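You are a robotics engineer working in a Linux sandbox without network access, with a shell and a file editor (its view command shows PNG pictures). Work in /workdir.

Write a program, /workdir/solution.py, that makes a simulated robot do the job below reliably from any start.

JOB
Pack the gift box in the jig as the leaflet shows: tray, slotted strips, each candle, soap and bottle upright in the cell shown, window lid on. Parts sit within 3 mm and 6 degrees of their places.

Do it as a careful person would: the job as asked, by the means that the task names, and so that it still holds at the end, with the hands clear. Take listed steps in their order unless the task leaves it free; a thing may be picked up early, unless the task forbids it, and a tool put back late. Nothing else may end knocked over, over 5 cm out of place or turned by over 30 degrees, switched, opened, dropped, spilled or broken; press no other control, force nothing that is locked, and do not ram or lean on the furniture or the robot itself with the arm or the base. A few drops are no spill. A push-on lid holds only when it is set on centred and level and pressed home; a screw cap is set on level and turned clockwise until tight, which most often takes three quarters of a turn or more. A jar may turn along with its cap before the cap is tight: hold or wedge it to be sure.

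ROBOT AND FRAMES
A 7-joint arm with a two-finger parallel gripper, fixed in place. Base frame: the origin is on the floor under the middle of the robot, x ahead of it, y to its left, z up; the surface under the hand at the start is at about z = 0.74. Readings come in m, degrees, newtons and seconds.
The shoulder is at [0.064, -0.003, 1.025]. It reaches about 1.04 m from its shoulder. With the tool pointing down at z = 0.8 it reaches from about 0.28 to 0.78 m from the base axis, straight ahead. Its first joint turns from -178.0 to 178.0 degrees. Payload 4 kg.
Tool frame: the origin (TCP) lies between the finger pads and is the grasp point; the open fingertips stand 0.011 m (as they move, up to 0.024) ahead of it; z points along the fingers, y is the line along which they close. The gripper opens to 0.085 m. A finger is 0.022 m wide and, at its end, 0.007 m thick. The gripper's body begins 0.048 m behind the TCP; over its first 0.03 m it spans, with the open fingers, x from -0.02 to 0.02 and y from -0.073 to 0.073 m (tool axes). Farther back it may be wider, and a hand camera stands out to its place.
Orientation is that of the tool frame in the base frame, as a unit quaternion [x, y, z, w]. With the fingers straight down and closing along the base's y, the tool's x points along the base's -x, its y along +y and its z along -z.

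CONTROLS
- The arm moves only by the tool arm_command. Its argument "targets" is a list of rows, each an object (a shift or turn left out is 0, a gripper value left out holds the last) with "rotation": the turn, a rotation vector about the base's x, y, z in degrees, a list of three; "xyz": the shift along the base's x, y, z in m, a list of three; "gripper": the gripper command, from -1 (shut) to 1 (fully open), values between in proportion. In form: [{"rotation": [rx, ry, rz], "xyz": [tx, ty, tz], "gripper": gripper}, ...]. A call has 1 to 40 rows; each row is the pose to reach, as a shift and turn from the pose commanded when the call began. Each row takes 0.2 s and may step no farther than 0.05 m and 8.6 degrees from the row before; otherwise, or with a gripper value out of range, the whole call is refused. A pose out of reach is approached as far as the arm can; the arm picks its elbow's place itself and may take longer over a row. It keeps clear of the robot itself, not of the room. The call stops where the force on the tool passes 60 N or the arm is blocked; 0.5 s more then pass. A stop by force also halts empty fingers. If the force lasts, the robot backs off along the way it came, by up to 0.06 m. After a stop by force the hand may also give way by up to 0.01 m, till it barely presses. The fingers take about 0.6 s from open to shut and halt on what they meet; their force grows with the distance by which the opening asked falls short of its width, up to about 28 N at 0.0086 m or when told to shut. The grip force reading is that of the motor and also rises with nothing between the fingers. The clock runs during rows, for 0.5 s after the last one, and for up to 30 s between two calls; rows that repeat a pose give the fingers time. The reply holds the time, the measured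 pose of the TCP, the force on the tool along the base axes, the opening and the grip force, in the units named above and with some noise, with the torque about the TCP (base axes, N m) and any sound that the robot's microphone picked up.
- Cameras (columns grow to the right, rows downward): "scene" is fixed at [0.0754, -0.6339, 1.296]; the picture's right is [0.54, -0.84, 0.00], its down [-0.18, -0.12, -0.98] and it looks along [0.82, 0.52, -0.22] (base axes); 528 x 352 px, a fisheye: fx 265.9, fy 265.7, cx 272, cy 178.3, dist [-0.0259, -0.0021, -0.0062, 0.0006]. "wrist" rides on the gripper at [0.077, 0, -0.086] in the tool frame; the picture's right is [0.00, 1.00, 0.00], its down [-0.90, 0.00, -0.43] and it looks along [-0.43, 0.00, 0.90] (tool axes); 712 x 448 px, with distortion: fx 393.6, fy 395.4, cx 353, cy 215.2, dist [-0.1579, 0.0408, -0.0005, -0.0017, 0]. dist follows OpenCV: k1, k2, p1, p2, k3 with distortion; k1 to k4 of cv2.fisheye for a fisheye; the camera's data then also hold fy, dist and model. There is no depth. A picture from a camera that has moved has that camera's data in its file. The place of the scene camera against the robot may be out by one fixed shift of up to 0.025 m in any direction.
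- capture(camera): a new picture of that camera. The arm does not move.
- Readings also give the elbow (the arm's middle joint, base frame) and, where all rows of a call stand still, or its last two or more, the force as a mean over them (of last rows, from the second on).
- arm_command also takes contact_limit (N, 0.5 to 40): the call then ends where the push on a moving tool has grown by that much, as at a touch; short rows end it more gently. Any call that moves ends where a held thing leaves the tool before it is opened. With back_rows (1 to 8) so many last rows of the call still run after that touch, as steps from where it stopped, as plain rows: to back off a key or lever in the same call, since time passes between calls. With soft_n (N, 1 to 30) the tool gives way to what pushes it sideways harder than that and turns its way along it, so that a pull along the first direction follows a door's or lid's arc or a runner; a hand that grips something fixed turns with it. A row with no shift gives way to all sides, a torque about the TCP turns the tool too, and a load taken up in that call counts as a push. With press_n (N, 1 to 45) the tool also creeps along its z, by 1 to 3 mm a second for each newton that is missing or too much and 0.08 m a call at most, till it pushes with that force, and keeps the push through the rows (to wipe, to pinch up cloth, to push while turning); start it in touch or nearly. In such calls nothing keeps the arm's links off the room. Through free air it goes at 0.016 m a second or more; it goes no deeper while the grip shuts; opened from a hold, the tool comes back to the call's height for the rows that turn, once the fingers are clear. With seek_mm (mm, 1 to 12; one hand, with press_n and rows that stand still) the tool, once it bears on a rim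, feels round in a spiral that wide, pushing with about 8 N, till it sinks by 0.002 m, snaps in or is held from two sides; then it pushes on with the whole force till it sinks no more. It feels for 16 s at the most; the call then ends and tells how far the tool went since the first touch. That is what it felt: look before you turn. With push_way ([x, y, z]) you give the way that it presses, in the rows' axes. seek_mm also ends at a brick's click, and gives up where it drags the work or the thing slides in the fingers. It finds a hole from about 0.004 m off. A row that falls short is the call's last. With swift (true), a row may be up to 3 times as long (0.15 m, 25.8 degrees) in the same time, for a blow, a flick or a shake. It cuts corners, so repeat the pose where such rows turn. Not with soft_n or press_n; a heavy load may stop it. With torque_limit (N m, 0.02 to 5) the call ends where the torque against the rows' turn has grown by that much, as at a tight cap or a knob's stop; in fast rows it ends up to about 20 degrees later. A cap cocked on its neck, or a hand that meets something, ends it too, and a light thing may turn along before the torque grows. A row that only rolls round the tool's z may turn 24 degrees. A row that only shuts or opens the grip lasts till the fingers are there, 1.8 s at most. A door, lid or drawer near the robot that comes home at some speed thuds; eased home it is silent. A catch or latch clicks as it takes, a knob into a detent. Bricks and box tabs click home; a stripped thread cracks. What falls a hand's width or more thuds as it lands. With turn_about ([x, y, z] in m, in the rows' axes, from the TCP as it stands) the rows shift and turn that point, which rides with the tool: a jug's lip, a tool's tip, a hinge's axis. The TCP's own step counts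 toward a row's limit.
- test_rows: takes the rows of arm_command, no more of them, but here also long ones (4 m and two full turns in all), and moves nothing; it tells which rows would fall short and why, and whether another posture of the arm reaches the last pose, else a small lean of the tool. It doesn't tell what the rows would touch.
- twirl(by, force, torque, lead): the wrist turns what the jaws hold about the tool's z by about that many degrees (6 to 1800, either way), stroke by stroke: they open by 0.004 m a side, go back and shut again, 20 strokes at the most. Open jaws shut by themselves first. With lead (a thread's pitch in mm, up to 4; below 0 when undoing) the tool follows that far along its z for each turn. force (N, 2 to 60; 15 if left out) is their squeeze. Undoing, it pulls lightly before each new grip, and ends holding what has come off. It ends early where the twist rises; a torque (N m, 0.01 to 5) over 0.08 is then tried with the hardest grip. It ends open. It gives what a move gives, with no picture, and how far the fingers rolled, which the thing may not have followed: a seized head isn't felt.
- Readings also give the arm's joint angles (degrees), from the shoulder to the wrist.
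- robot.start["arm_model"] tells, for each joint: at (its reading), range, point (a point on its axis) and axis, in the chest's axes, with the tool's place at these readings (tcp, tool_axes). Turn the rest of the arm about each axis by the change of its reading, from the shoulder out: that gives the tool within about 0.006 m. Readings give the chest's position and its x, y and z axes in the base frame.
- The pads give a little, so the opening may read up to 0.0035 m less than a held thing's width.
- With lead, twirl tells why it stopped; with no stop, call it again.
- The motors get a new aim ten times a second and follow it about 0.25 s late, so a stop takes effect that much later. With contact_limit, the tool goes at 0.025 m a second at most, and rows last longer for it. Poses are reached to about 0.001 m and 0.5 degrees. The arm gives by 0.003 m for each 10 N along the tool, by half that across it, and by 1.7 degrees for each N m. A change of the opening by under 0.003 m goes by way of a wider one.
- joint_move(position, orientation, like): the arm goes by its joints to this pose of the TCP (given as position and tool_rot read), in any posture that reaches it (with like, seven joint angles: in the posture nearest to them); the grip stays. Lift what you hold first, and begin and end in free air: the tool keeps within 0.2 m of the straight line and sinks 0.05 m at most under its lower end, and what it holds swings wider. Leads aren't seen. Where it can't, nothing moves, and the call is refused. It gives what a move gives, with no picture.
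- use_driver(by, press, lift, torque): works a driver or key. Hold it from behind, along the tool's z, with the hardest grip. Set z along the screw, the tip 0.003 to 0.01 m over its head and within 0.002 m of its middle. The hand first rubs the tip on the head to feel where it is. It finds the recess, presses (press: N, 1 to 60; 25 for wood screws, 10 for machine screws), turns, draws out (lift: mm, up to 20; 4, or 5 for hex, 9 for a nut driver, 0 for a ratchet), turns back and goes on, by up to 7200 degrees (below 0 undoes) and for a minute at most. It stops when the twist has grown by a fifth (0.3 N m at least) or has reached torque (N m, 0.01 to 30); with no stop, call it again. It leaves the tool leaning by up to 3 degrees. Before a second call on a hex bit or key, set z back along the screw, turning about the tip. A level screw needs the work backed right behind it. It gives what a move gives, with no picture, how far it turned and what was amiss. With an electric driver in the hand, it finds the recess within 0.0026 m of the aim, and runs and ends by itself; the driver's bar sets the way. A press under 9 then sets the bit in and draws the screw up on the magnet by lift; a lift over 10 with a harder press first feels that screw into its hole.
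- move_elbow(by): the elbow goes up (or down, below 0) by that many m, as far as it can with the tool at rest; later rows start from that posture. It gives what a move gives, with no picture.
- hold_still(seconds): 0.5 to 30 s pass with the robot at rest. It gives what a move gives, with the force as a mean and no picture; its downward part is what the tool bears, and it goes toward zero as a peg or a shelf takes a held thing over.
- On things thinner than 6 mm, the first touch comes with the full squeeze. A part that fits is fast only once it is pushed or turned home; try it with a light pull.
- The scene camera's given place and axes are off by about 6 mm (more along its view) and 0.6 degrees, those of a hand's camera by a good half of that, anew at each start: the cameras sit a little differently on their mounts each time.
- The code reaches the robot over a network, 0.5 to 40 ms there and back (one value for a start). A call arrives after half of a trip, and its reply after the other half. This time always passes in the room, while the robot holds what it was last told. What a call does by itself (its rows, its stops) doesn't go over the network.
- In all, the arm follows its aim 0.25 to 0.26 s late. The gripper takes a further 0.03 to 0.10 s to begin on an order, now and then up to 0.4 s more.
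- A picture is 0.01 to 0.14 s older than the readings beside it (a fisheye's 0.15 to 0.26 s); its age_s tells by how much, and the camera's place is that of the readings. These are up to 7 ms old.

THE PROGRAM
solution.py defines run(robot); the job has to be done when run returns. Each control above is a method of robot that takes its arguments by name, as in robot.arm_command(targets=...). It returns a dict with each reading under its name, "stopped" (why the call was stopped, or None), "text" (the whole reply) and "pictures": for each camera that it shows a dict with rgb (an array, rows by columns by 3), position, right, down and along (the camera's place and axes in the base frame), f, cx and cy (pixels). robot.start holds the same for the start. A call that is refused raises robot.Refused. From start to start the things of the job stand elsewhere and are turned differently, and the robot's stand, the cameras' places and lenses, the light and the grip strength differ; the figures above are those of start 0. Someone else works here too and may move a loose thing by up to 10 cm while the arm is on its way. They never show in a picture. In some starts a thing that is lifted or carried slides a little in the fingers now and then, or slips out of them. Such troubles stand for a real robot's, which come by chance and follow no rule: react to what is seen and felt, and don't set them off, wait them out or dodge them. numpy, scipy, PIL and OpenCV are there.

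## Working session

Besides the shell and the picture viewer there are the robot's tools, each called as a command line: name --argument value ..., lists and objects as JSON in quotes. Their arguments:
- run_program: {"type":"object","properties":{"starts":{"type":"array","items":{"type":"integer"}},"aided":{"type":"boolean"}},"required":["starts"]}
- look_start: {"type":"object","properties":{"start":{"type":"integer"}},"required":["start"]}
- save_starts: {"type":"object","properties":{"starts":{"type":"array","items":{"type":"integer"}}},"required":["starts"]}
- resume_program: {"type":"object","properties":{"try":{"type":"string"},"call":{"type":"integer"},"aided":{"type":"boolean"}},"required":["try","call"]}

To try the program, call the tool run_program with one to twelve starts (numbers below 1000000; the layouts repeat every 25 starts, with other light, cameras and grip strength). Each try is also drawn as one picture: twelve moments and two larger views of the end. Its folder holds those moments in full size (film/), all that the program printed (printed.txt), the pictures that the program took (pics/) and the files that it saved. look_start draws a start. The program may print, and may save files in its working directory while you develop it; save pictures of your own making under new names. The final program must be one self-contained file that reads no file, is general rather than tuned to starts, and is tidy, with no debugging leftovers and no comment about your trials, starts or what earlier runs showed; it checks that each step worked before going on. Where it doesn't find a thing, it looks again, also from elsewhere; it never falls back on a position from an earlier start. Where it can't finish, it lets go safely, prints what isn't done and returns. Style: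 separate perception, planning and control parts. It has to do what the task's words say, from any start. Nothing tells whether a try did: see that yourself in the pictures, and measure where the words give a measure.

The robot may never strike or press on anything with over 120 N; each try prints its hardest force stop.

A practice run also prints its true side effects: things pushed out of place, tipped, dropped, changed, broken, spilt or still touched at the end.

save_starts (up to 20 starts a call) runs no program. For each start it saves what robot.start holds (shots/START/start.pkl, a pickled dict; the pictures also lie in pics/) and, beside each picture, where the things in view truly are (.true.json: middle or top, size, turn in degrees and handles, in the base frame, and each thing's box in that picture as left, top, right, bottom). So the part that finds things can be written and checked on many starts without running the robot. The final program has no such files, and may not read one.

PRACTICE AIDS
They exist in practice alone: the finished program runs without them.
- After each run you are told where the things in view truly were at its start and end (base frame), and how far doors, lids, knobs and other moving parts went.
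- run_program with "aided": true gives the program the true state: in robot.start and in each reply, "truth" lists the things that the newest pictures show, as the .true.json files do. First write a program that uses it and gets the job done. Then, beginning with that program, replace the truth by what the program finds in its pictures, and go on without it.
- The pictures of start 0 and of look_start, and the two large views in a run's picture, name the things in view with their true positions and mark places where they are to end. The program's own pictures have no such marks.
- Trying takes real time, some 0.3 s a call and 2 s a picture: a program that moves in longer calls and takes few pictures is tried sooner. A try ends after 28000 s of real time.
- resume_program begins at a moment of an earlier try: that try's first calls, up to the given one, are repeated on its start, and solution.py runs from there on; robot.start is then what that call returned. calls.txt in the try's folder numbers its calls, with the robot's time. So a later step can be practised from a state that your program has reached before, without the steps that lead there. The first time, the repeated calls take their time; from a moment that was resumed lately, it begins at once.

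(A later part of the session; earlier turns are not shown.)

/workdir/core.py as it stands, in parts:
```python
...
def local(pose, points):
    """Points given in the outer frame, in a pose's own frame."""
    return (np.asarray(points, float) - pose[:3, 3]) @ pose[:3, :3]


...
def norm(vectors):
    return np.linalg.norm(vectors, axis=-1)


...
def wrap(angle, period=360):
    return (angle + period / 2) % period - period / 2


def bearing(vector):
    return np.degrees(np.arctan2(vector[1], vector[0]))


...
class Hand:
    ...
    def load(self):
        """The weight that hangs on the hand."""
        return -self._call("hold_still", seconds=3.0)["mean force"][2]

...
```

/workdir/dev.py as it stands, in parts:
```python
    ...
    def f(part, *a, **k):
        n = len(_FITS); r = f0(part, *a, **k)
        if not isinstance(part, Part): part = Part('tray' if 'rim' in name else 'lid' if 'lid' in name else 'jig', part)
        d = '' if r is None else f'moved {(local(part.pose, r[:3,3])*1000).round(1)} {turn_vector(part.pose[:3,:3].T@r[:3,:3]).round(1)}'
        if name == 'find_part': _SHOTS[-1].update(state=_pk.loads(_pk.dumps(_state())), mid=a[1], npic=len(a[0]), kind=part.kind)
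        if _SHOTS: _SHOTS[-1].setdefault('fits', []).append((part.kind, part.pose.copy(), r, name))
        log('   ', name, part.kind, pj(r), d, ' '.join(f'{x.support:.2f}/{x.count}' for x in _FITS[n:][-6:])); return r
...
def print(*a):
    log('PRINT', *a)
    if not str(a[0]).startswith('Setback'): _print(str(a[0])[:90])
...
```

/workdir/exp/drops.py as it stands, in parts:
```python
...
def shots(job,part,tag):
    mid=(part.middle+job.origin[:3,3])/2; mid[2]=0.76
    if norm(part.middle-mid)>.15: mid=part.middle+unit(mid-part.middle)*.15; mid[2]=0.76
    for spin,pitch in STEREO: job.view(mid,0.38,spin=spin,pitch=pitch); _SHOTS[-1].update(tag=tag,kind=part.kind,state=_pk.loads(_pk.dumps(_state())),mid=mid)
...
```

```bash
cd /workdir && cat src/20_things.py src/27_parts.py
```

```text
# ======================================================================================
# Perception: the jig, the tray, the strips and the lid
# ======================================================================================

SLIDING = slack(10, 10, 0.03, 0.02, 0.02, 2)
# For each of the jig's blocks, the middle of its outer side, the way out of that side and the way along it.
BLOCKS = ([(s * BLOCK_OUTER[0] * X, s * X, Y) for s in (-1, 1)]
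          + [(s * BLOCK_OUTER[1] * Y + t * BLOCK_SPREAD * X, s * Y, X) for s, t in product((-1, 1), (-1, 1))])


def board_outline(eye):
    return rectangle(JIG_HALF, -JIG_BEVEL, "brown")


def jig_outline(eye):
    edges = [edge for edge in board_outline(eye) if (eye - edge.points[0]) @ edge.outward[0] < 0]
    for middle, out, run in BLOCKS:
        top = middle + BLOCK_HEIGHT * Z
        edges.append(line(top - run * BLOCK_HALF_LENGTH * 0.9, top + run * BLOCK_HALF_LENGTH * 0.9, out, "bright"))
        for side in (-run, run):
            corner = top + side * BLOCK_HALF_LENGTH
            edges.append(line(corner - out * 0.002, corner - out * 0.011, side, "bright", 3 * MM))
    return edges


def find_jig(pictures):
    """The jig, with its x to the robot's right and its y away from the robot, or None."""
    grid = ground_grid((0.45, 0.2), 0.65, TABLE_HEIGHT + JIG_THICKNESS, 6 * MM)
    layers = [(evidence(pictures, "jig", grid), slab(JIG_HALF, 0.2, 0)),
              (evidence(pictures, "brown", grid), slab(JIG_HALF, 0.02, 0.02))]
    (score, pose), = search(layers, grid, 0.21, np.arange(0, 180, 3))
    if score < 0.4:
        return None
    if pose[:2, 1] @ pose[:2, 3] < 0:
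        pose = pose @ flat((0, 0, 0), 180)
    fit = fit_edges(pose, board_outline, pictures, 12 * MM, slack(10, 10, 3, 0.5, 0.5, 3))
    return fit.pose if fit.support > 0.4 else None


def calibrate_on_jig(jig, pictures):
    """Fit the jig and the camera's mount together to pictures taken from several sides."""
    rough = fit_edges(level(jig, TABLE_HEIGHT + JIG_THICKNESS), board_outline, pictures, 14 * MM, SLIDING, calibrate=True)
    return fit_edges(rough.pose, jig_outline, pictures, 2 * MM, SLIDING, calibrate=True)


def refit_jig(guess, pictures):
    fit = fit_edges(level(guess, TABLE_HEIGHT + JIG_THICKNESS), board_outline, pictures, 8 * MM, SLIDING)
    return fit.pose if fit.support > 0.55 else None


def tray_silhouette(eye):
    return silhouette([box(TRAY_HALF, 0, TRAY_STEP), box(RIM_OUTER, TRAY_STEP, TRAY_HEIGHT)], eye, "brown")


def tray_rim(eye, spacing=6 * MM):
    """Both edges of the rim's top, which is lit better than the walls below it."""
    edges = rectangle(RIM_OUTER, TRAY_HEIGHT, "bright", spacing=spacing)
    for edge in rectangle(RIM_INNER, TRAY_HEIGHT, "bright", inward=True, spacing=spacing):
        if (eye - edge.points[0]) @ edge.outward[0] > 0.1 * eye[2]:
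            edges.append(some(edge, np.abs(np.abs(edge.points[:, 1]) - CELL / 2) > 6 * MM))
    return edges


def tray_outline(eye):
    return tray_silhouette(eye) + tray_rim(eye)


def refine_tray(guess, pictures, reach):
    """The silhouette guides best on the bench, and the rim on the jig, which is brown too."""
    roughs = [fit_edges(guess, outline, pictures, reach, slack(10, 10, 5, 3, 3, 4)) for outline in (tray_silhouette, tray_rim)]
    return max((fit_edges(rough.pose, tray_outline, pictures, 1.5 * MM, slack(3, 3, 3, 2, 2, 2)) for rough in roughs),
               key=lambda fit: fit.count)


def find_tray(pictures, near, within):
    grid = ground_grid(near, within + 0.15, TABLE_HEIGHT + MAT_THICKNESS + TRAY_HEIGHT, 5 * MM)
    layers = [(evidence(pictures, "kraft", grid), slab(RIM_OUTER, 0.2, 0.02))]
    fits = [refine_tray(shifted(pose, -TRAY_HEIGHT * Z), pictures, 12 * MM)
            for score, pose in search(layers, grid, 0.17, np.arange(0, 180, 3), keep=2) if score > 0.35]
    return best_fit(fits)


def best_fit(fits, support=0.5, count=30):
    return max((fit for fit in fits if fit.support > support and fit.count > count), key=lambda fit: fit.count, default=None)


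def strip_outline(kind, buried=0.0):
    """Edges of a strip whose lowest `buried` is hidden."""
    half = np.array([STRIP_LENGTH[kind], STRIP_THICKNESS]) / 2

    def outline(eye):
        edges = silhouette([box(half, buried, STRIP_HEIGHT)], eye, "brown", 4 * MM)
        edges = [edge for edge in edges if not buried or edge.points[:, 2].max() > buried + MM]
        creases = rectangle(half, STRIP_HEIGHT, "bright")
        return edges + [edge for edge in creases if (eye - edge.points[0]) @ edge.outward[0] > 0 and eye[2] > STRIP_HEIGHT]
    return outline


RACK = ["short"] * 3 + ["long"] * 2


def refine_standing_strip(kind, guess, pictures, reach):
    return fit_edges(guess, strip_outline(kind, PAD_THICKNESS - STRIP_FOOT), pictures, reach, slack(5, 4, 0.5, 2, 0.3, 2))


def find_rack(pictures, jig):
    """The poses of the five strips that stand in the pad, from near to far, or None."""
    def pattern(x, y):
        wanted = np.zeros(x.shape, int)
        for index, kind in enumerate(RACK):
            off, end = np.abs(y - (index - 2) * STRIP_PITCH), np.abs(x) - STRIP_LENGTH[kind] / 2
            wanted += (off < 2.5 * MM) & (end < 0)
            wanted -= (off < 2.5 * MM) & (end > 4 * MM) & (end < 0.03) | (np.abs(off - 0.014) < 2 * MM) & (end < 0)
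        return wanted

    foot = TABLE_HEIGHT + STRIP_FOOT
    grid = ground_grid(place(jig, (-0.33, -0.08, 0)), 0.27, foot + 0.7 * STRIP_HEIGHT, 2.5 * MM)
    yaws = bearing(jig[:3, 0]) + np.arange(-20, 20.1, 1.5)
    (score, rack), = search([(evidence(pictures, "brown", grid, strict=False), pattern)], grid, 0.16, yaws)
    rack[2, 3] = foot
    fits = [refine_standing_strip(kind, rack @ frame((index - 2) * STRIP_PITCH * Y), pictures, 6 * MM)
            for index, kind in enumerate(RACK)]
    return [fit.pose for fit in fits] if score > 0.25 and all(fit.support > 0.3 for fit in fits) else None


def lid_silhouette(eye):
    return silhouette([box(LID_HALF, 0, LID_HEIGHT)], eye, "brown")


def lid_outline(eye):
    edges = lid_silhouette(eye) + rectangle(LID_HALF - LID_FRAME, LID_HEIGHT, "bright", inward=True)
    edges += [edge for edge in rectangle(LID_HALF, LID_HEIGHT, "bright") if (eye - edge.points[0]) @ edge.outward[0] > 0]
    edges = [some(edge, np.abs(edge.points[:, 0]) > RIBBON_HALF + 3 * MM) for edge in edges]
    for across, along in product((-1, 1), (-1, 1)):
        start = np.array([across * RIBBON_HALF, along * 0.025, LID_HEIGHT])
        edges.append(line(start, start + along * 0.055 * Y, across * X, "ribbon"))
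    return edges


def refine_lid(guess, pictures, reach):
    rough = fit_edges(guess, lid_silhouette, pictures, reach, slack(10, 10, 5, 3, 3, 4))
    return fit_edges(rough.pose, lid_outline, pictures, 2.5 * MM, slack(3, 3, 3, 2, 2, 2))


def find_lid(pictures, near, within):
    def ribbon(x, y):
        return (outside(x, y, (RIBBON_HALF, LID_HALF[1])) < 0).astype(int)

    grid = ground_grid(near, within + 0.15, TABLE_HEIGHT + PAD_THICKNESS + LID_HEIGHT, 4 * MM)
    layers = [(evidence(pictures, "kraft", grid, strict=False), slab(LID_HALF, LID_FRAME, 0.02)),
              (evidence(pictures, "ribbon", grid, strict=False), ribbon)]
    fits = [refine_lid(shifted(pose, -LID_HEIGHT * Z), pictures, 12 * MM)
            for score, pose in search(layers, grid, 0.17, np.arange(0, 180, 3), keep=2) if score > 0.15]
    return best_fit(fits, support=0.4)


# ======================================================================================
# Perception: keeping track of a part
# ======================================================================================

def outline_of(kind):
    if kind in STRIP_LENGTH:
        return strip_outline(kind)
    return good_outline(kind) if kind in GOOD_HEIGHT else {"tray": tray_outline, "lid": lid_outline}[kind]


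def in_shadow(outline):
    """In the hand's shadow, cardboard loses its colour."""
    return lambda eye: [edge._replace(look="any") if edge.look == "brown" else edge for edge in outline(eye)]


def refit(part, pictures):
    """The pose of a part that rests near where it was last seen, or None if it is not there."""
    if part.kind in GOOD_HEIGHT:
        fits = [refine_good(part.kind, part.pose, pictures, slack(5, 5, 1 if tilt(part.pose) < 50 else 5, 2, 2, 0.01))]
        if tilt(part.pose) < 5:
            upright = refine_good(part.kind, level(part.pose), pictures, slack(5, 5, 0.3, 0.1, 0.1, 0.01))
            fits = [upright._replace(count=1.25 * upright.count)] + fits
        fit = best_fit(fits, count=20)
    elif part.kind in STRIP_LENGTH:
        outline, room = strip_outline(part.kind, PAD_THICKNESS - STRIP_FOOT), slack(5, 4, 0.5, 2, 0.3, 2)
        fit = best_fit([fit_edges(part.pose, outline, pictures, 4 * MM, room)])
        fit = fit or best_fit([fit_edges(part.pose, in_shadow(outline), pictures, 2.5 * MM, room)])
    else:
        fit = best_fit([(refine_tray if part.kind == "tray" else refine_lid)(part.pose, pictures, 5 * MM)], support=0.45)
    return None if fit is None else fit.pose


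def uncovered(outline, pose, covers):
    """An outline less what other parts hide of it."""
    def visible(eye):
        edges = outline(eye)
        for cover in covers:
            for corners in BODY[cover.kind]:
                into = inverse(cover.pose) @ pose
                edges = [some(edge, ~crosses(corners, place(into, eye), place(into, edge.points))) for edge in edges]
        return edges
    return visible


def refit_rim(tray, pictures, strips, goods):
    """The pose of the tray in the jig, judged by its rim and the tops of the strips in it, or None."""
    tops = []
    for strip in strips:
        for edge in rectangle((STRIP_LENGTH[strip.kind] / 2, STRIP_THICKNESS / 2), STRIP_HEIGHT, "bright", spacing=12 * MM)[2:]:
            tops.append(Edges(place(strip.seat, edge.points), *(way @ strip.seat[:3, :3].T for way in edge[1:3]), edge.look))
    outline = uncovered(lambda eye: tray_rim(eye) + tops, tray, goods)
    fit = best_fit([fit_edges(tray, outline, pictures, reach, slack(4, 4, 0.1, 0.1, 0.1, 1)) for reach in (2 * MM, 5 * MM)], support=0.5)
    return None if fit is None else fit.pose


def refit_in_cell(part, pictures):
    """The pose of a good that stands upright in its cell, of which only the top shows, or None."""
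    fits = []
    for outline in top_outlines(part.kind):
        guess, = scan_edges([part.pose], lattice(7.5 * MM, 1.5 * MM), outline, pictures)
        fits.append(fit_edges(guess, outline, pictures, 2 * MM, slack(3, 3, 0.3, 0.1, 0.1, 0.01)))
    fit = best_fit(fits, support=0.6, count=12)
    return None if fit is None else fit.pose


def refit_seated_lid(goal, pictures):
    """The pose of the lid if it shows level and at the height of its goal, or None."""
    fit = best_fit([fit_edges(goal, lid_outline, pictures, 4 * MM, slack(3, 3, 1, 0.3, 0.3, 1))], support=0.45)
    return None if fit is None else fit.pose


def refit_held(part, picture):
    """The pose of a part between the pads: as it was taken, unless it has clearly slid."""
    outline, tool = in_shadow(outline_of(part.kind)), picture.tool
    across = np.abs(part.pose[:3, :3].T @ tool[:3, 1]) > 0.7
    loose = slack(*np.where(across, 0.3, 4), 0.2, 0.2, 0.5)
    tight = np.minimum(loose, slack(4, 4, 0.3, 0.2, 0.2, 0.5))
    slides = lattice(12 * MM, 2 * MM) @ tool[:3, [0, 2, 1]].T
    if part.kind in GOOD_HEIGHT:
        loose[5], tight = 0.01, slack(0.3, 0.3, 0.3, 0.2, 0.2, 0.01)
    elif part.kind in STRIP_LENGTH:
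        loose = tight = slack(4, 1, 0.3, 0.02, 0.2, 0.02)
        slides = np.outer(np.arange(-14, 15) * MM, part.pose[:3, 0])
    guesses = scan_edges([part.pose], slides, outline, [picture], MM)
    taken = max((fit_edges(part.pose, outline, [picture], reach, tight) for reach in (1.5 * MM, 5 * MM)), key=lambda fit: fit.count)
    slid = best_fit([fit_edges(guess, outline, [picture], 2 * MM, loose) for guess in guesses[:3]], count=1.3 * taken.count + 3)
    return slid.pose if slid else taken.pose if taken.support > 0.4 else part.pose


def find_part(part, pictures, centre, known, fixtures):
    """The pose of a part that may lie in any way near a centre, or None."""
    if part.kind in GOOD_HEIGHT:
        return find_tumbled_good(part.kind, pictures, centre, known)
    if part.kind in STRIP_LENGTH:
        return find_strip(part.kind, pictures, centre, known, fixtures)
    return find_tumbled_box(part.kind, pictures, centre, known)
```

```bash
cd /workdir && for d in runs/047_start*; do echo == $d; grep -h "refit tray\|CHECKPOINT s11\|CHECKPOINT s23\|nudge>take>grip" $d/log.txt | cut -c1-100 | awk '/CHECKPOINT s11/{print prev; print; f=1; next} {if(f && /refit tray/)print; prev=$0} /nudge/{n++} END{print "nudges",n}'; done
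```

```text
== runs/047_start100
    refit tray [0.9 0.6 0.2] yaw 0.09 lean [0.02 -0.21] moved [0.9 0.6 0.2] [0. -0.2 0.1] 0.01/1 1.0
CHECKPOINT s11 172 real 447
    refit tray [1. 1. -0.] yaw 0.07 lean [0.24 -0.15] moved [1. 1. -0.] [0.2 -0.2 0.1] 0.00/0 0.89/1
nudges 5
== runs/047_start101
    refit tray [-1. 0.7 0. ] yaw 0.07 lean [-0.03 -0.17] moved [-1. 0.7 0. ] [-0. -0.2 0.1] 0.02/2 1
CHECKPOINT s11 165 real 383
    refit tray [-0.9 0.9 0.2] yaw 0.01 lean [0.05 -0.05] moved [-0.9 0.9 0.2] [0.1 -0.1 0. ] 0.11/10
nudges 4
== runs/047_start102
    refit tray [-0.5 0.5 -0.2] yaw 0.09 lean [-0.1 -0.21] moved [-0.5 0.5 -0.2] [-0.1 -0.2 0.1] 0.01
CHECKPOINT s11 274 real 649
    refit tray [-0.4 0.9 0. ] yaw -0.02 lean [0.17 0.02] moved [-0.4 0.9 0. ] [0.2 0. -0. ] 0.01/1 0
nudges 1
== runs/047_start103
    refit tray [-1.1 0.5 -0.1] yaw 0.04 lean [0.03 -0.27] moved [-1.1 0.5 -0.1] [0. -0.3 0. ] 0.01/1
CHECKPOINT s11 141 real 361
    refit tray [-1. 0.9 0.1] yaw 0.05 lean [0.24 -0.12] moved [-1. 0.9 0.1] [0.2 -0.1 0. ] 0.00/0 0.
nudges 1
== runs/047_start104
    refit tray [-0.6 0.8 -0.2] yaw 0.04 lean [-0.04 0. ] moved [-0.6 0.8 -0.2] [-0. 0. 0.] 0.04/4 0.
CHECKPOINT s11 153 real 361
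    refit tray [-0.5 0.9 0.1] yaw 0.01 lean [-0.09 0.02] moved [-0.5 0.9 0.1] [-0.1 0. 0. ] 0.03/3 0
nudges 
== runs/047_start106
    refit tray [0.9 0.5 -0.2] yaw 0.06 lean [0.03 -0.28] moved [0.9 0.5 -0.2] [0. -0.3 0.1] 0.03/3 1
CHECKPOINT s11 210 real 521
    refit tray [1.3 1. 0. ] yaw -0.01 lean [0.05 -0.01] moved [1.3 1. 0. ] [0. -0. -0.] 0.00/0 0.99/
    refit tray [1.3 1.2 -0.2] yaw -0.06 lean [-0.11 -0.05] moved [1.3 1.2 -0.2] [-0.1 -0.1 -0.1] 0.0
    refit tray [0.5 0.8 -0.2] yaw 0.00 lean [-0.1 -0.05] moved [0.5 0.8 -0.2] [-0.1 -0. 0. ] 0.22/20
    refit tray [0.8 0.7 0. ] yaw 0.01 lean [0.07 -0.03] moved [0.8 0.7 0. ] [0.1 -0. 0. ] 0.20/19 0.
nudges 2
== runs/047_start107
    refit tray [0.6 0.7 0.2] yaw 0.06 lean [0.04 -0.28] moved [0.6 0.7 0.2] [0. -0.3 0.1] 0.01/1 1.0
CHECKPOINT s11 156 real 374
    refit tray [0.8 0.8 -0.1] yaw 0.04 lean [0.16 -0.13] moved [0.8 0.8 -0.1] [0.2 -0.1 0. ] 0.11/10
nudges 
== runs/047_start108
    refit tray [-1. 0.5 0.2] yaw -0.11 lean [0.02 -0.05] moved [-1. 0.5 0.2] [0. -0.1 -0.1] 0.07/7 0
CHECKPOINT s11 203 real 493
    refit tray [-1. 0.6 0.2] yaw -0.11 lean [-0.03 -0.03] moved [-1. 0.6 0.2] [-0. -0. -0.1] 0.05/5 
nudges 2
```

```bash
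cd /workdir && cat > t30.py <<'EOF'
import pickle,glob,sys,numpy as np
from core import *
for d in sorted(glob.glob(f'runs/{sys.argv[1]}_start*')):
    try: S=pickle.load(open(d+'/shots.pkl','rb'))
    except Exception as e: continue
    ch=[s for s in S if s['tag'].startswith('check_goods>measure_tray')]
    if not ch: continue
    s=ch[-1]; fits=s['fits']
    jig=[f[2] for f in fits if f[3]=='refit_jig'][-1]; tray=[f[2] for f in fits if f[3]=='refit' and f[0]=='tray'][-1]
    G=[f for f in fits if f[3]=='refit_in_cell' and f[2] is not None]
    et=[];ej=[]
    for k,g,r,_ in G:
        seat=local(tray,g[:3,3]); 
        et.append(norm((local(tray,r[:3,3])-seat)[:2])*1000); ej.append(norm((local(jig,r[:3,3])-seat)[:2])*1000)
    print(d[-3:], 'tray',(local(jig,tray[:3,3])[:2]*1000).round(1), round(wrap(bearing(tray[:3,0])-bearing(jig[:3,0]),180),2),'vs tray',np.round(et,1),'vs jig',np.round(ej,1))
EOF
python3 t30.py 047
```

```text
100 tray [1. 1.] 0.07 vs tray [0.6 1.1 2.2 1.4 1.7 1.  1.5 1.8] vs jig [1.7 2.4 3.5 2.7 3.2 2.2 2.3 3.3]
101 tray [-0.9  0.9] 0.01 vs tray [0.7 2.3 1.2 1.1 0.3 1.1 1.2 1.1 1.1 0.3] vs jig [1.4 3.1 2.2 0.4 1.  1.9 1.2 2.3 2.1 0.9]
102 tray [-0.4  0.9] -0.02 vs tray [0.8 0.7 0.1 0.6 1.  0.9 1.2 0.6 1.3 1.4] vs jig [0.4 1.3 0.9 1.3 1.2 1.2 1.2 1.4 1.1 1.1]
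103 tray [-1.   0.9] 0.05 vs tray [0.5 0.6 0.  1.  0.8 0.3 0.7 0.7 1.4 1.4] vs jig [1.  1.  1.3 2.3 2.  1.7 0.9 1.8 0.5 2.6]
104 tray [-0.5  0.9] 0.01 vs tray [0.9 1.  1.2 1.6 0.1 1.4 1.3 0.7 1.5 1.9 0.9] vs jig [0.2 0.8 0.6 0.6 1.  1.6 1.1 0.4 1.1 1.7 1.1]
106 tray [0.8 0.7] 0.01 vs tray [0.1 0.7 0.5 0.6 2.  0.9 1.4 1.1 0.8 1.4 1.1] vs jig [1.2 1.7 1.  1.3 3.1 0.5 0.6 2.  1.9 1.8 1.4]
107 tray [0.8 0.8] 0.04 vs tray [0.9 1.3 0.8 0.6 1.2 1.9 0.9 0.5 1.8 1.  0.4] vs jig [2.  1.8 1.5 1.5 1.9 1.6 0.4 1.6 2.8 2.  1.5]
108 tray [-1.   0.6] -0.11 vs tray [0.5 0.5 1.3 0.6 0.7 1.3 1.7 0.8 1.  0.7 1.8] vs jig [1.5 1.5 2.2 1.6 1.7 2.5 2.7 0.9 2.  1.4 3. ]
```

```bash
cd /workdir && ls runs | tr '\n' ' ' | fold -w 200 | tail -12; python3 - <<'EOF'
import json,glob
f=sorted(glob.glob('shots/*/pics/*wrist*.true.json'))[:1]
print(f); print(json.dumps(json.load(open(f[0])))[:1500])
EOF
```

```text
002_start1 004_start0 005_start0 006_start2 007_start2 008_start0 008_start3 008_start5 009_start1 009_start10 009_start11 009_start12 009_start13 009_start14 009_start2 009_start4 009_start6 009_star
t7 009_start8 009_start9 010_start15 010_start16 010_start17 010_start18 010_start19 010_start20 010_start21 010_start22 010_start23 010_start24 010_start25 011_start1 011_start2 012_start1 013_start1
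 014_start1 015_start1 016_start1 016_start4 017_start1 018_start16 019_start1 019_start15 019_start4 019_start7 020_start26 020_start27 020_start28 020_start29 020_start30 020_start31 020_start32 020
_start33 021_start26 021_start29 021_start37 021_start40 022_start26 022_start29 022_start37 023_start26 023_start29 023_start37 024_start27 024_start28 024_start30 024_start32 024_start33 025_start27
 025_start28 025_start30 026_start1 026_start2 026_start3 026_start4 027_start2 028_start2 029_start2 030_start0 030_start3 030_start4 030_start5 031_start10 031_start11 031_start12 031_start13 031_st
art6 031_start7 031_start8 031_start9 032_start10 032_start14 032_start15 032_start16 032_start17 032_start6 032_start8 032_start9 033_start14 034_start14 035_start14 036_start5 037_start5 038_start5 
039_start5 040_start5 041_start5 042_start5 043_start5 044_start5 045_start5 046_start5 047_start100 047_start101 047_start102 047_start103 047_start104 047_start106 047_start107 047_start108 048_star
t106 ['shots/0/pics/000_wrist.true.json']
{"time_s": 0.0, "things": [{"name": "kraft tray", "centre": [0.694, -0.23, 0.766], "size": [0.227, 0.168, 0.04], "yaw": -82.0, "tilt": 0, "foot_top_z": [0.746, 0.786], "box": [-29, 294, 70, 407]}, {"name": "long strip", "centre": [0.505, 0.479, 0.762], "size": [0.214, 0.003, 0.036], "yaw": -92.0, "tilt": 0, "foot_top_z": [0.744, 0.78], "box": [367, 241, 552, 264]}, {"name": "long strip", "centre": [0.538, 0.478, 0.762], "size": [0.214, 0.003, 0.036], "yaw": -92.0, "tilt": 0, "foot_top_z": [0.744, 0.78], "box": [366, 265, 544, 287]}, {"name": "short strip", "centre": [0.406, 0.482, 0.762], "size": [0.155, 0.003, 0.036], "yaw": -92.0, "tilt": 0, "foot_top_z": [0.744, 0.78], "box": [399, 161, 549, 180]}, {"name": "short strip", "centre": [0.439, 0.481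, 0.762], "size": [0.155, 0.003, 0.036], "yaw": -92.0, "tilt": 0, "foot_top_z": [0.744, 0.78], "box": [396, 190, 542, 208]}, {"name": "short strip", "centre": [0.472, 0.48, 0.762], "size": [0.155, 0.003, 0.036], "yaw": -92.0, "tilt": 0, "foot_top_z": [0.744, 0.78], "box": [394, 217, 535, 237]}, {"name": "green candle", "centre": [0.552, -0.036, 0.77], "size": [0.038, 0.038, 0.052], "yaw": 55.0, "tilt": 16, "foot_top_z": [0.738, 0.802], "box": [24, 260, 72, 308]}, {"name": "oil bottle", "centre": [0.39, -0.304, 0.776], "size": [0.038, 0.038, 0.06], "yaw": -119.0, "tilt": 0, "foot_top_z": [0.746, 0.806]}, {"name": "pink soap", "centre": [0.499, -0.154, 0.773], "size": [0.038, 0.038, 0.054], "yaw": 57.0, "tilt": 0, "foot_top_z": [0.746
```

```bash
cd /workdir && cat > t31.py <<'EOF'
import pickle,glob,sys,numpy as np
for d in sorted(glob.glob('runs/0[234]*_start*')):
    try: S=pickle.load(open(d+'/shots.pkl','rb'))
    except Exception as e: continue
    ch=[s for s in S if s['tag'].startswith('check_goods') and s.get('truth')]
    if ch: print(d,len(ch)); last=ch[0]
print(last['truth'])
EOF
python3 t31.py | cut -c1-3000
```

```text
runs/026_start1 3
runs/026_start2 4
runs/030_start0 8
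runs/030_start3 2
runs/030_start4 2
runs/030_start5 4
[{'name': 'kraft tray', 'centre': [0.384, 0.507, 0.774], 'size': [0.227, 0.168, 0.04], 'yaw': -45.0, 'tilt': 0, 'foot_top_z': [0.754, 0.794]}, {'name': 'long strip', 'centre': [0.366, 0.488, 0.776], 'size': [0.214, 0.003, 0.036], 'yaw': -45.0, 'tilt': 0, 'foot_top_z': [0.758, 0.794]}, {'name': 'long strip', 'centre': [0.404, 0.526, 0.776], 'size': [0.214, 0.003, 0.036], 'yaw': -45.0, 'tilt': 0, 'foot_top_z': [0.758, 0.794]}, {'name': 'short strip', 'centre': [0.423, 0.469, 0.776], 'size': [0.155, 0.003, 0.036], 'yaw': -135.0, 'tilt': 0, 'foot_top_z': [0.758, 0.794]}, {'name': 'short strip', 'centre': [0.385, 0.507, 0.776], 'size': [0.155, 0.003, 0.036], 'yaw': -135.0, 'tilt': 0, 'foot_top_z': [0.758, 0.794]}, {'name': 'short strip', 'centre': [0.348, 0.544, 0.776], 'size': [0.155, 0.003, 0.036], 'yaw': -135.0, 'tilt': 0, 'foot_top_z': [0.758, 0.794]}, {'name': 'green candle', 'centre': [0.292, 0.525, 0.784], 'size': [0.038, 0.038, 0.052], 'yaw': -75.0, 'tilt': 0, 'foot_top_z': [0.758, 0.81]}, {'name': 'oil bottle', 'centre': [0.442, 0.524, 0.788], 'size': [0.038, 0.038, 0.06], 'yaw': -65.0, 'tilt': 0, 'foot_top_z': [0.758, 0.818]}, {'name': 'pink soap', 'centre': [0.367, 0.524, 0.785], 'size': [0.038, 0.038, 0.054], 'yaw': -31.0, 'tilt': 0, 'foot_top_z': [0.758, 0.812]}, {'name': 'green candle', 'centre': [0.405, 0.486, 0.784], 'size': [0.038, 0.038, 0.052], 'yaw': 133.0, 'tilt': 0, 'foot_top_z': [0.758, 0.81]}, {'name': 'oil bottle', 'centre': [0.443, 0.45, 0.788], 'size': [0.038, 0.038, 0.06], 'yaw': -126.0, 'tilt': 0, 'foot_top_z': [0.758, 0.818]}, {'name': 'pink soap', 'centre': [0.367, 0.451, 0.785], 'size': [0.038, 0.038, 0.054], 'yaw': -98.0, 'tilt': 0, 'foot_top_z': [0.758, 0.812]}, {'name': 'green candle', 'centre':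 [0.403, 0.413, 0.784], 'size': [0.038, 0.038, 0.052], 'yaw': 64.0, 'tilt': 0, 'foot_top_z': [0.758, 0.81]}, {'name': 'oil bottle', 'centre': [0.328, 0.562, 0.788], 'size': [0.038, 0.038, 0.06], 'yaw': -108.0, 'tilt': 0, 'foot_top_z': [0.758, 0.818]}, {'name': 'pink soap', 'centre': [0.367, 0.601, 0.785], 'size': [0.038, 0.038, 0.054], 'yaw': 32.0, 'tilt': 0, 'foot_top_z': [0.758, 0.812]}, {'name': 'green candle', 'centre': [0.404, 0.562, 0.784], 'size': [0.038, 0.038, 0.052], 'yaw': -171.0, 'tilt': 0, 'foot_top_z': [0.758, 0.81]}]
```

```bash
cd /workdir && python3 - <<'EOF'
import json,glob
for f in sorted(glob.glob('shots/0/pics/*.true.json')):
    d=json.load(open(f)); print(f, list(d.keys()), [t['name'] for t in d['things']])
    for k in d:
        if k not in('things','time_s'): print(k, d[k])
EOF
cat > t31.py <<'EOF'
import pickle,glob,sys,numpy as np
from core import *
for d in sorted(glob.glob('runs/0[234]*_start*')):
    try: S=pickle.load(open(d+'/shots.pkl','rb'))
    except Exception as e: continue
    ch=[s for s in S if 'measure_tray' in s['tag'] and s.get('truth') and s.get('fits')]
    for s in ch:
        fits=s['fits']
        try: jig=[f[2] for f in fits if f[3]=='refit_jig'][-1]; tray=[f[2] for f in fits if f[3]=='refit' and f[0]=='tray'][-1]
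        except: continue
        if jig is None or tray is None: continue
        T=[t for t in s['truth'] if t['name']=='kraft tray']
        if not T: continue
        st=[t['centre'] for t in s['truth'] if 'strip' in t['name'] and abs(t['centre'][2]-0.776)<0.002]
        print(d[5:],s['tag'][:12], 'meas', (local(jig,tray[:3,3])[:2]*1000).round(1),'true',(local(jig,T[0]['centre'])[:2]*1000).round(1), 'strips',(local(jig,np.mean(st,0))[:2]*1000).round(1) if len(st)==5 else '')
EOF
python3 t31.py | cut -c1-200 | tail -50
```

```text
shots/0/pics/000_scene.true.json ['time_s', 'things'] ['kraft tray', 'long strip', 'long strip', 'short strip', 'short strip', 'short strip', 'green candle', 'oil bottle', 'pink soap', 'green candle', 'oil bottle', 'pink soap', 'green candle', 'oil bottle', 'pink soap', 'green candle']
shots/0/pics/000_wrist.true.json ['time_s', 'things'] ['kraft tray', 'long strip', 'long strip', 'short strip', 'short strip', 'short strip', 'green candle', 'oil bottle', 'pink soap', 'green candle', 'oil bottle', 'pink soap', 'green candle', 'oil bottle', 'pink soap', 'green candle']
031_start7 recover>meas meas [ 0.8 -0.4] true [ 0.3 -0.6] strips 
031_start7 recover>meas meas [1.  0.8] true [0.5 0.6] strips 
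031_start7 recover>meas meas [0.5 0.3] true [ 0.8 -0.1] strips 
032_start10 pack_tray>me meas [-1.4  0.7] true [-0.  0.] strips 
032_start10 recover>meas meas [-1.5  0.5] true [-0.4 -0.1] strips 
032_start10 recover>meas meas [-1.5  0.6] true [-0.6  0.2] strips 
032_start10 recover>meas meas [-1.5  0.5] true [-0.2  0.3] strips 
032_start10 recover>meas meas [-1.3  0.5] true [0.1 0. ] strips 
032_start10 recover>meas meas [-1.5  0.6] true [-0.6  0.1] strips 
032_start10 recover>meas meas [-1.4  0.5] true [-0.4  0. ] strips 
032_start10 recover>meas meas [-1.4  0.6] true [-0.1  0.1] strips 
032_start10 recover>meas meas [-1.4  0.6] true [-0.3  0.1] strips 
032_start10 recover>meas meas [-1.5  0.6] true [-0.2  0. ] strips 
032_start10 recover>meas meas [-1.4  0.6] true [-0.4  0. ] strips 
032_start14 pack_tray>me meas [-0.5 -0.2] true [ 0.1 -0.1] strips 
032_start14 recover>meas meas [-0.  -0.6] true [ 1.1 -0.4] strips 
032_start14 recover>meas meas [-0.5 -0.6] true [ 1.  -1.1] strips 
032_start14 recover>meas meas [-0.5 -0.6] true [ 0.4 -1.5] strips 
032_start14 recover>meas meas [-0.6 -0.9] true [ 0.1 -1.1] strips 
032_start14 recover>meas meas [-0.9 -0.4] true [-0.3  0.4] strips 
032_start14 recover>meas meas [-0.4 -0.6] true [-0.4 -1.8] strips 
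032_start14 recover>meas meas [-0.3 -0.6] true [ 0.7 -1.6] strips 
032_start14 recover>meas meas [-0.4 -0.6] true [ 1.1 -1.1] strips 
032_start15 pack_tray>me meas [1.  0.5] true [0.9 1.7] strips 
032_start15 recover>meas meas [ 0.6 -0.6] true [1.1 0.3] strips 
032_start15 recover>meas meas [-0.3  0.9] true [0.3 1.2] strips 
032_start15 recover>meas meas [0.1 0.7] true [0.4 1.4] strips 
032_start15 recover>meas meas [0.6 0.7] true [1.5 1.4] strips 
032_start15 centre_tray> meas [-0.9  0.7] true [-0.4  1.6] strips [-0.2  1.8]
032_start16 recover>meas meas [-0.6 -0.2] true [-0.  -0.2] strips 
032_start16 recover>meas meas [-0.9  1. ] true [-0.1  1.8] strips 
032_start16 centre_tray> meas [-1.   0.6] true [-0.9  1.1] strips [-1.2  1.9]
032_start17 pack_tray>me meas [0.  0.4] true [ 1.2 -0.5] strips 
032_start17 recover>meas meas [1.1 1. ] true [1.6 0.2] strips 
032_start17 recover>meas meas [1.1 1. ] true [ 1.  -0.3] strips 
032_start17 centre_tray> meas [-0.6  0.5] true [-0.3 -0.1] strips [-0.8  0.4]
032_start6 pack_tray>me meas [-0.3 -0.4] true [1.7 0.3] strips 
032_start6 recover>meas meas [-1.4  1. ] true [-0.   1.6] strips 
032_start6 centre_tray> meas [-0.9  0.3] true [0.2 1.4] strips [-0.8  1.5]
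032_start8 pack_tray>me meas [0.7 0.5] true [0.5 0.7] strips 
032_start8 recover>meas meas [0.5 0.9] true [0.6 1.6] strips 
032_start8 centre_tray> meas [ 0.4 -0.6] true [ 0.4 -0.4] strips [-0.3  0. ]
032_start9 pack_tray>me meas [-0.9  0.8] true [-0.6  0.4] strips 
032_start9 recover>meas meas [0.9 0.9] true [-0.   0.4] strips 
032_start9 recover>meas meas [0.2 0.9] true [-0.   0.7] strips 
032_start9 recover>meas meas [-1.6  1. ] true [-2.1  0.7] strips 
032_start9 recover>meas meas [-0.7  1. ] true [-1.2  0.5] strips 
032_start9 centre_tray> meas [-0.4  0.7] true [-0.7 -0.2] strips [-1.1  0.8]
037_start5 measure_tray meas [ 2.7 -0.4] true [ 5.3 -0.3] strips 
040_start5 recover>meas meas [0.7 0.6] true [0.5 0.2] strips 
```

```bash
cd /workdir && cat > t32.py <<'EOF'
import pickle,glob,sys,numpy as np
from core import *
E={}
for d in sorted(glob.glob(f'runs/{sys.argv[1]}_start*')):
    try: S=pickle.load(open(d+'/shots.pkl','rb'))
    except Exception as e: continue
    # mean true tray from all pictures after the strips
    for s in S:
        if not (s.get('truth') and s.get('fits')): continue
        G=[f for f in s['fits'] if f[3]=='refit_in_cell' and f[2] is not None]
        tr=[f[2] for f in s['fits'] if (f[3]=='refit_rim' or f[3]=='refit' and f[0]=='tray') and f[2] is not None]
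        if not G or not tr: continue
        tray=tr[-1]
        st=[t['centre'] for t in s['truth'] if ('strip' in t['name'] or 'tray' in t['name']) and abs(t['centre'][2]-0.775)<0.003]
        if len(st)!=6: continue
        tc=np.mean(st,0)
        for k,g,r,_ in G:
            c=min((t['centre'] for t in s['truth'] if k in t['name']),key=lambda c:norm((c-r[:3,3])[:2]),default=None)
            if c is None or norm((c-r[:3,3])[:2])>0.01: continue
            e=((r[:3,3]-tray[:3,3])-(np.array(c)-tc))*1000
            tool=s['tR']
            E.setdefault((s['tag'].split('>')[0]+('far' if 'measure_tray' in s['tag'] else ''),k),[]).append(np.r_[(e*(1,1,0))@tool[:,:2],(e*(1,1,0))@tray[:3,:2]])
for k,v in sorted(E.items()):
    v=np.array(v); print(k,len(v),'mean tool/tray',v.mean(0).round(2),'sd',v.std(0).round(2),'max',norm(v[:,:2]).max().round(1))
EOF
python3 t32.py '0[23][0-9]'
```

```text
Traceback (most recent call last):
  File "/workdir/t32.py", line 10, in <module>
    G=[f for f in s['fits'] if f[3]=='refit_in_cell' and f[2] is not None]
                               ~^^^
IndexError: tuple index out of range
```

```bash
cd /workdir && sed -i "s/if not (s.get('truth') and s.get('fits')): continue/if not (s.get('truth') and s.get('fits') and len(s['fits'][0])>3): continue/" t32.py && python3 t32.py '0[23][0-9]'
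```

```text
('check_goods', 'bottle') 8 mean tool/tray [-0.08 -0.42 -0.35 -0.19] sd [0.73 0.58 0.74 0.65] max 2.0
('check_goods', 'candle') 9 mean tool/tray [ 0.17 -0.32 -0.45  0.09] sd [1.04 0.78 0.78 1.06] max 1.9
('check_goods', 'soap') 8 mean tool/tray [ 0.41 -0.1  -0.29  0.43] sd [0.54 0.64 0.62 0.52] max 1.9
('check_goodsfar', 'bottle') 15 mean tool/tray [ 0.19 -0.14 -0.09  0.3 ] sd [0.45 0.42 0.43 0.43] max 1.1
('check_goodsfar', 'candle') 20 mean tool/tray [ 0.22 -0.25 -0.06  0.33] sd [0.48 0.36 0.48 0.41] max 1.2
('check_goodsfar', 'soap') 14 mean tool/tray [ 0.27 -0.03  0.01  0.18] sd [0.41 0.49 0.48 0.5 ] max 1.1
('pack_good', 'bottle') 30 mean tool/tray [-0.04  0.03  0.06 -0.07] sd [0.56 0.56 0.62 0.49] max 1.6
('pack_good', 'candle') 37 mean tool/tray [ 0.39 -0.09 -0.3   0.23] sd [0.98 0.4  0.96 0.46] max 5.2
('pack_good', 'soap') 27 mean tool/tray [-0.15 -0.02 -0.04 -0.19] sd [0.62 0.4  0.59 0.42] max 1.5
```

```bash
cd /workdir && cat > t33.py <<'EOF'
import pickle,glob,sys,numpy as np,cv2
from core import *
out=[]
for d in ['runs/047_start100','runs/047_start103']:
    S=pickle.load(open(d+'/shots.pkl','rb'))
    s=[s for s in S if s['tag'].startswith('check_goods>measure_tray')][-1]
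    print([(f[0],f[2] is not None) for f in s['fits']])
    out.append(s['rgb'][:,:,::-1])
cv2.imwrite('v/o.png',np.hstack(out))
EOF
python3 t33.py; grep -A14 "check_goods>measure_tray>measure_jig$" runs/047_start100/log.txt | cut -c1-150; sed -n 1,220p src/25_goods.py
```

```text
[('jig', True), ('tray', True), ('soap', False), ('candle', True), ('bottle', True), ('soap', True), ('bottle', False), ('soap', True), ('candle', False), ('bottle', True), ('candle', False), ('bottle', True), ('soap', True), ('candle', True)]
[('jig', True), ('tray', True), ('soap', False), ('candle', True), ('bottle', True), ('soap', True), ('bottle', False), ('soap', True), ('candle', True), ('bottle', True), ('candle', True), ('bottle', True), ('soap', True), ('candle', True)]
#396 PIC 79 check_goods>measure_tray>measure_jig
    refit_jig jig [-0.2 -0.5 -0. ] yaw -0.04 lean [0. -0.] moved [-0.2 -0.5 -0. ] [0. -0. -0.] 1.00/92
    refit tray [1. 1. -0.] yaw 0.07 lean [0.24 -0.15] moved [1. 1. -0.] [0.2 -0.2 0.1] 0.00/0 0.89/140 0.58/140 0.58/140
    refit_in_cell soap None 0.20/1
    refit_in_cell candle [-25. 53.9 4. ] yaw 0.07 lean [0. 0.] moved [0.6 -0.1 -0. ] [-0. 0. -0.] 0.85/22
    refit_in_cell bottle [28.2 54.7 4. ] yaw 0.07 lean [-0. 0.] moved [0.8 0.7 -0. ] [-0. -0. -0.] 1.00/36 0.75/15
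    refit_in_cell soap [82.5 54.7 4. ] yaw 0.07 lean [0. 0.] moved [2.1 0.7 0. ] [0. 0. 0.] 1.00/22
    refit_in_cell bottle None 0.00/0 0.00/0
    refit_in_cell soap [-24.6 1.9 4. ] yaw 0.07 lean [0. 0.] moved [1. 1. -0.] [0. -0. -0.] 1.00/28
    refit_in_cell candle None 0.53/19
    refit_in_cell bottle [81.8 2.2 4. ] yaw 0.07 lean [-0. -0.] moved [1.3 1.1 -0. ] [-0. -0. -0.] 1.00/36 0.80/16
    refit_in_cell candle None 1.00/8
    refit_in_cell bottle [-24.5 -52.1 4. ] yaw 0.07 lean [-0. -0.] moved [1. -0. -0.] [-0. -0. -0.] 1.00/36 0.80/16
    refit_in_cell soap [28.8 -52.8 4. ] yaw 0.07 lean [0. 0.] moved [1.3 -0.8 -0. ] [0. -0. -0.] 1.00/28
    refit_in_cell candle [81.9 -50.8 4. ] yaw 0.07 lean [0. 0.] moved [1.4 1.2 0. ] [0. 0. 0.] 0.92/24
# ======================================================================================
# Perception: the goods and the leaflet
# ======================================================================================

GOOD_COLOUR = {"candle": "candle", "soap": "soap", "bottle": "amber"}
ROUNDING = {"candle": 1.5 * MM, "soap": 3 * MM, "bottle": 1 * MM}
PRINTED_CHROMA = {"candle": (-0.08, -0.46), "soap": (0.46, -0.14), "bottle": (0.22, -0.17)}


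def ring(eye, radius, height, half, look, way=0):
    """The "near" or "far" half of a circle round the axis; `way` points out of its face along the axis."""
    angles = np.radians(bearing(eye) + np.arange(5, 360, 10))
    radial = np.column_stack([np.cos(angles), np.sin(angles), np.zeros(len(angles))])
    near = radial @ eye > radius
    edge = Edges(radial * radius + height * Z, np.cross(Z, radial), np.tile(way * Z, (len(angles), 1)) if way else radial, look)
    return some(edge, near if half == "near" else ~near)


def flanks(eye, radius, low, high, look):
    """The two lines where a cylinder's side turns away from the eye."""
    distance = norm(eye[:2])
    if distance < 2 * radius:
        return []
    sides = [turn(Z * (bearing(eye) + sign * np.degrees(np.arccos(radius / distance)))) @ X for sign in (-1, 1)]
    return [line(side * radius + low * Z, side * radius + high * Z, side, look, 3 * MM) for side in sides]


def end_face(eye, radius, height, way, look, rounding):
    """Edges of the rounded end of a cylinder that faces along `way` of its axis."""
    def rim(half, look, crease=False):
        core = ring(eye, radius - rounding, height - way * rounding, half, look)
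        slant = unit(core.outward + way * Z)
        normal = slant if crease else unit(np.cross(core.along, core.points - eye))
        normal = normal * np.sign(np.sum(normal * slant, axis=1))[:, None]
        return core._replace(points=core.points + rounding * normal, outward=normal)

    if (eye[2] - height) * way > 0:
        return [rim("far", look), rim("near", "any", crease=True)]
    return [rim("near", look)]


def good_outline(kind):
    height, colour, rounding = GOOD_HEIGHT[kind], GOOD_COLOUR[kind], ROUNDING[kind]

    def candle(eye):
        ends = end_face(eye, GOOD_RADIUS, height, 1, colour, rounding) + end_face(eye, GOOD_RADIUS, 0, -1, colour, rounding)
        return ends + flanks(eye, GOOD_RADIUS, 0, height, colour)

    def soap(eye):
        edges = end_face(eye, SOAP_RADIUS, height, 1, colour, rounding) + flanks(eye, SOAP_RADIUS, SOAP_BAND[1], height - rounding, colour)
        edges += end_face(eye, SOAP_RADIUS, 0, -1, "any", rounding) + flanks(eye, GOOD_RADIUS, rounding, SOAP_BAND[1], "any")
        if norm(eye[:2]) > 0.25 * norm(eye):
            edges += [ring(eye, GOOD_RADIUS, SOAP_BAND[0], "near", "any", 1), ring(eye, GOOD_RADIUS, SOAP_BAND[1], "near", colour, -1)]
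        return edges

    def bottle(eye):
        cap = end_face(eye, CAP_RADIUS, height, 1, "any", rounding) + flanks(eye, CAP_RADIUS, CAP_FOOT, height, "any")
        glass = end_face(eye, GOOD_RADIUS, 0, -1, "any", rounding) + flanks(eye, GOOD_RADIUS, 0, BOTTLE_SHOULDER, "any")
        if norm(eye[:2]) > 0.25 * norm(eye):
            glass += [ring(eye, GOOD_RADIUS, z, "near", "bright", way) for z, way in zip(BOTTLE_LABEL, (-1, 1))]
        if eye[2] > 0.6 * norm(eye):
            far = ring(eye, GOOD_RADIUS, BOTTLE_SHOULDER, "far", colour)
            glass.append(some(far, ~crosses(box((CAP_RADIUS, CAP_RADIUS), CAP_FOOT, height), eye, far.points)))
            glass.append(ring(eye, CAP_RADIUS, CAP_FOOT, "near", colour, 1))
        return cap + glass

    return {"candle": candle, "soap": soap, "bottle": bottle}[kind]


def top_outlines(kind):
    """Sets of a good's edges that show while it stands in a cell; a cap's top is bright unless it is in shadow."""
    radius, look = (CAP_RADIUS, "cap") if kind == "bottle" else (SOAP_RADIUS, kind)
    height, rounding = GOOD_HEIGHT[kind], ROUNDING[kind]

    def coloured(eye):
        sides = [] if kind == "bottle" else flanks(eye, radius, height - 0.012, height - rounding, look)
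        return end_face(eye, radius, height, 1, look, rounding)[:1] + sides

    def bright(eye):
        return [ring(eye, CAP_FACE_RADIUS, height, half, "bright") for half in ("near", "far")]

    return [bright, coloured] if kind == "bottle" else [coloured]


def colour_cover(good, pictures):
    """The share of a good's coloured surface that shows this colour."""
    height = GOOD_HEIGHT[good.kind]
    radial = np.array([turn(Z * angle) @ X for angle in range(0, 360, 15)])
    if good.kind == "bottle":
        patches = [(radial * 0.015 + (BOTTLE_SHOULDER + 4 * MM) * Z, unit(radial + Z))]
    else:
        patches = [(radial * GOOD_RADIUS + share * height * Z, radial) for share in (0.15, 0.25, 0.75, 0.85)]
        patches += [(radial * 0.012 + end * height * Z, np.tile((2 * end - 1) * Z, (len(radial), 1))) for end in (0, 1)]
    points, normals = (np.concatenate(column) for column in zip(*patches))
    values = []
    for picture in pictures:
        facing = np.sum(unit(local(good.pose, picture.eye) - points) * normals, axis=1) > 0.5
        values.extend(picture.sample(GOOD_COLOUR[good.kind], place(good.pose, points))[facing])
    return float(np.nanmean(values)) if np.isfinite(values).any() else 0.0


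def refine_good(kind, guess, pictures, room=slack(5, 5, 4, 6, 6, 0.01), covers=()):
    """Fit a good's edges; the support of the result also weighs in its colour."""
    fit = fit_edges(guess, uncovered(good_outline(kind), guess, covers), pictures, 3 * MM, room)
    return fit._replace(support=fit.support * min(1.0, colour_cover(Part(kind, fit.pose), pictures) / 0.6))


def resting_poses(kind, spot, ground):
    """Ways in which a good may rest about a spot: upright, leaning, and lying."""
    mark = 0.65 * GOOD_HEIGHT[kind]
    yield frame((*spot[:2], ground))
    for lean, count in ((9, 6), (17, 10)):
        for yaw in np.arange(count) * 360 / count:
            axis = turn(Z * yaw) @ turn(Y * lean) @ Z
            yield pointing((*spot[:2], ground + mark + 2 * MM) - mark * axis, axis)
    for yaw in range(0, 360 if kind == "bottle" else 180, 15):
        axis = turn(Z * yaw) @ X
        yield pointing((*spot[:2], ground + GOOD_RADIUS) - (mark if kind == "bottle" else GOOD_HEIGHT[kind] / 2) * axis, axis)


def fit_good(kind, spot, pictures, ground=TABLE_HEIGHT):
    """The best pose of a good that was glimpsed at a spot, or None."""
    pictures = [p for p in pictures if p.shows(p.project(spot[None])).all()]
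    pictures = sorted(pictures, key=lambda p: norm(p.eye - spot))[:3]
    if not pictures:
        return None
    shifts = lattice(21 * MM, 3 * MM, (0, MAT_THICKNESS))
    guesses = scan_edges(resting_poses(kind, spot, ground), shifts, good_outline(kind), pictures)
    return best_fit([refine_good(kind, guess, pictures) for guess in guesses[:3]], count=25)


def find_goods(pictures, near, within, kinds=tuple(GOOD_HEIGHT), ground=TABLE_HEIGHT):
    """All goods that rest at about the height `ground` within a distance of a point."""
    step = 3 * MM
    grid = ground_grid(near, within + 0.03, ground + 0.038, step)
    disc = cv2.getStructuringElement(cv2.MORPH_ELLIPSE, (13, 13)).astype(np.float32)
    fits = []
    for kind in kinds:
        stack = np.array([picture.sample(GOOD_COLOUR[kind], grid) for picture in pictures])
        shown = (np.nansum(stack, axis=0) / np.maximum(np.isfinite(stack).sum(axis=0), 1)).astype(np.float32)
        score = cv2.GaussianBlur(cv2.filter2D(shown, -1, disc / disc.sum()), (0, 0), 1.0)
        score[norm(grid[..., :2] - near[:2]) > within] = 0
        for _ in range(8):
            at = np.unravel_index(score.argmax(), score.shape)
            if score[at] < (0.08 if kind == "bottle" else 0.25):
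                break
            spot = grid[at]
            score[norm(grid - spot) < 0.036] = 0
            fit = fit_good(kind, spot, pictures, ground)
            if fit is not None:
                fits.append((fit.support, Part(kind, fit.pose)))
    goods = []
    for _, good in sorted(fits, key=lambda item: -item[0]):
        if all(norm(good.middle - other.middle) > 0.03 for other in goods):
            goods.append(with_top_up(good, pictures))
    return goods


def with_top_up(good, pictures):
    """A tipped candle's top is the end with the wick, and a lying soap's is the end farther from its band."""
    both = [good, Part(good.kind, good.pose @ upturn(good.kind))]
    if good.kind == "candle" and tilt(good.pose) > 10:
        return max(both, key=lambda part: max(wick_contrast(part, pictures), 0.06 * (tilt(part.pose) > 130)))
    if good.kind == "soap" and tilt(good.pose) > 65:
        return Part(good.kind, max((refine_good(good.kind, part.pose, pictures) for part in both), key=lambda fit: fit.count).pose)
    return good


def wick_contrast(good, pictures):
    """How much the line that would be a candle's wick stands out from what lies beside it."""
    contrasts = []
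    for picture in pictures:
        axis = good.pose[:3, 2]
        side = unit(np.cross(axis, picture.eye - good.top))
        points = good.top + np.arange(3, 7.1, 0.5)[:, None, None] * MM * axis + np.arange(-4, 4.1, 0.5)[:, None] * MM * side
        pixels = picture.project(points)
        if picture.shows(pixels).all():
            values = np.log(picture.read(picture.rgb, pixels) + 5)
            ridge = values[:, 4:-4] - (values[:, :-8] + values[:, 8:]) / 2
            contrasts.append(norm(ridge).max(axis=1).mean())
    return np.mean(contrasts) if contrasts else 0.1


def find_plan(pictures, jig):
    """The pose of the leaflet's view from above, with x to the right and y up, or None."""
    sheet = jig @ frame((0, 0.215, -JIG_THICKNESS), turn(X * (90 - LEAFLET_LEAN)))
    grid = ground_grid((0.09, 0.07), 0.16, 0.0, 2 * MM)
    layers = [(-evidence(pictures, "paper", place(sheet, grid), strict=False), slab(PLAN_HALF, 0.012, 0.008)),
              (evidence(pictures, "brown", place(sheet, grid), strict=False), slab(PLAN_HALF, 0.008, 0.008))]
    fits = []
    for _, pose in search(layers, grid, 0.065, np.arange(-9, 10, 3), keep=2):
        sight = unit(place(sheet, pose[:3, 3]) - pictures[0].eye)
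        centre = pictures[0].eye + sight * (place(sheet, PLAN_CENTRE[1] * Y)[2] - pictures[0].eye[2]) / sight[2]
        fits.append(fit_edges(frame(centre, sheet[:3, :3]), lambda eye: rectangle(PLAN_HALF, 0, "brown", spacing=3 * MM),
                              pictures, 8 * MM, slack(10, 10, 10, 4, 6, 4)))
    best = best_fit(fits, support=0.6)
    return None if best is None else best.pose


def cell_centre(row, column):
    """Rows count from the far side, columns from the left."""
    return np.array([(column - 1.5) * CELL, (1 - row) * CELL, 0.0])


def read_plan(pictures, plan):
    """The kind of good for each (row, column) as the leaflet shows it, or None if unclear."""
    scale = PLAN_HALF[0] / JIG_HALF[0]
    patch = ground_grid((0, 0), 0.009, 0.0, 2 * MM).reshape(-1, 3)
    layout = {}
    for cell in product(range(3), range(4)):
        points = place(plan, (cell_centre(*cell) + patch) * scale)
        seen = [(p, p.project(points)) for p in pictures if p.shows(p.project(points)).all()]
        if not seen:
            return None
        chroma = np.median(np.concatenate([p.read(p.chroma, pixels) for p, pixels in seen]), axis=0)
        layout[cell] = min(PRINTED_CHROMA, key=lambda kind: norm(chroma - PRINTED_CHROMA[kind]))
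    kinds = list(layout.values())
    return layout if all(kinds.count(kind) == 4 for kind in GOOD_HEIGHT) else None
```

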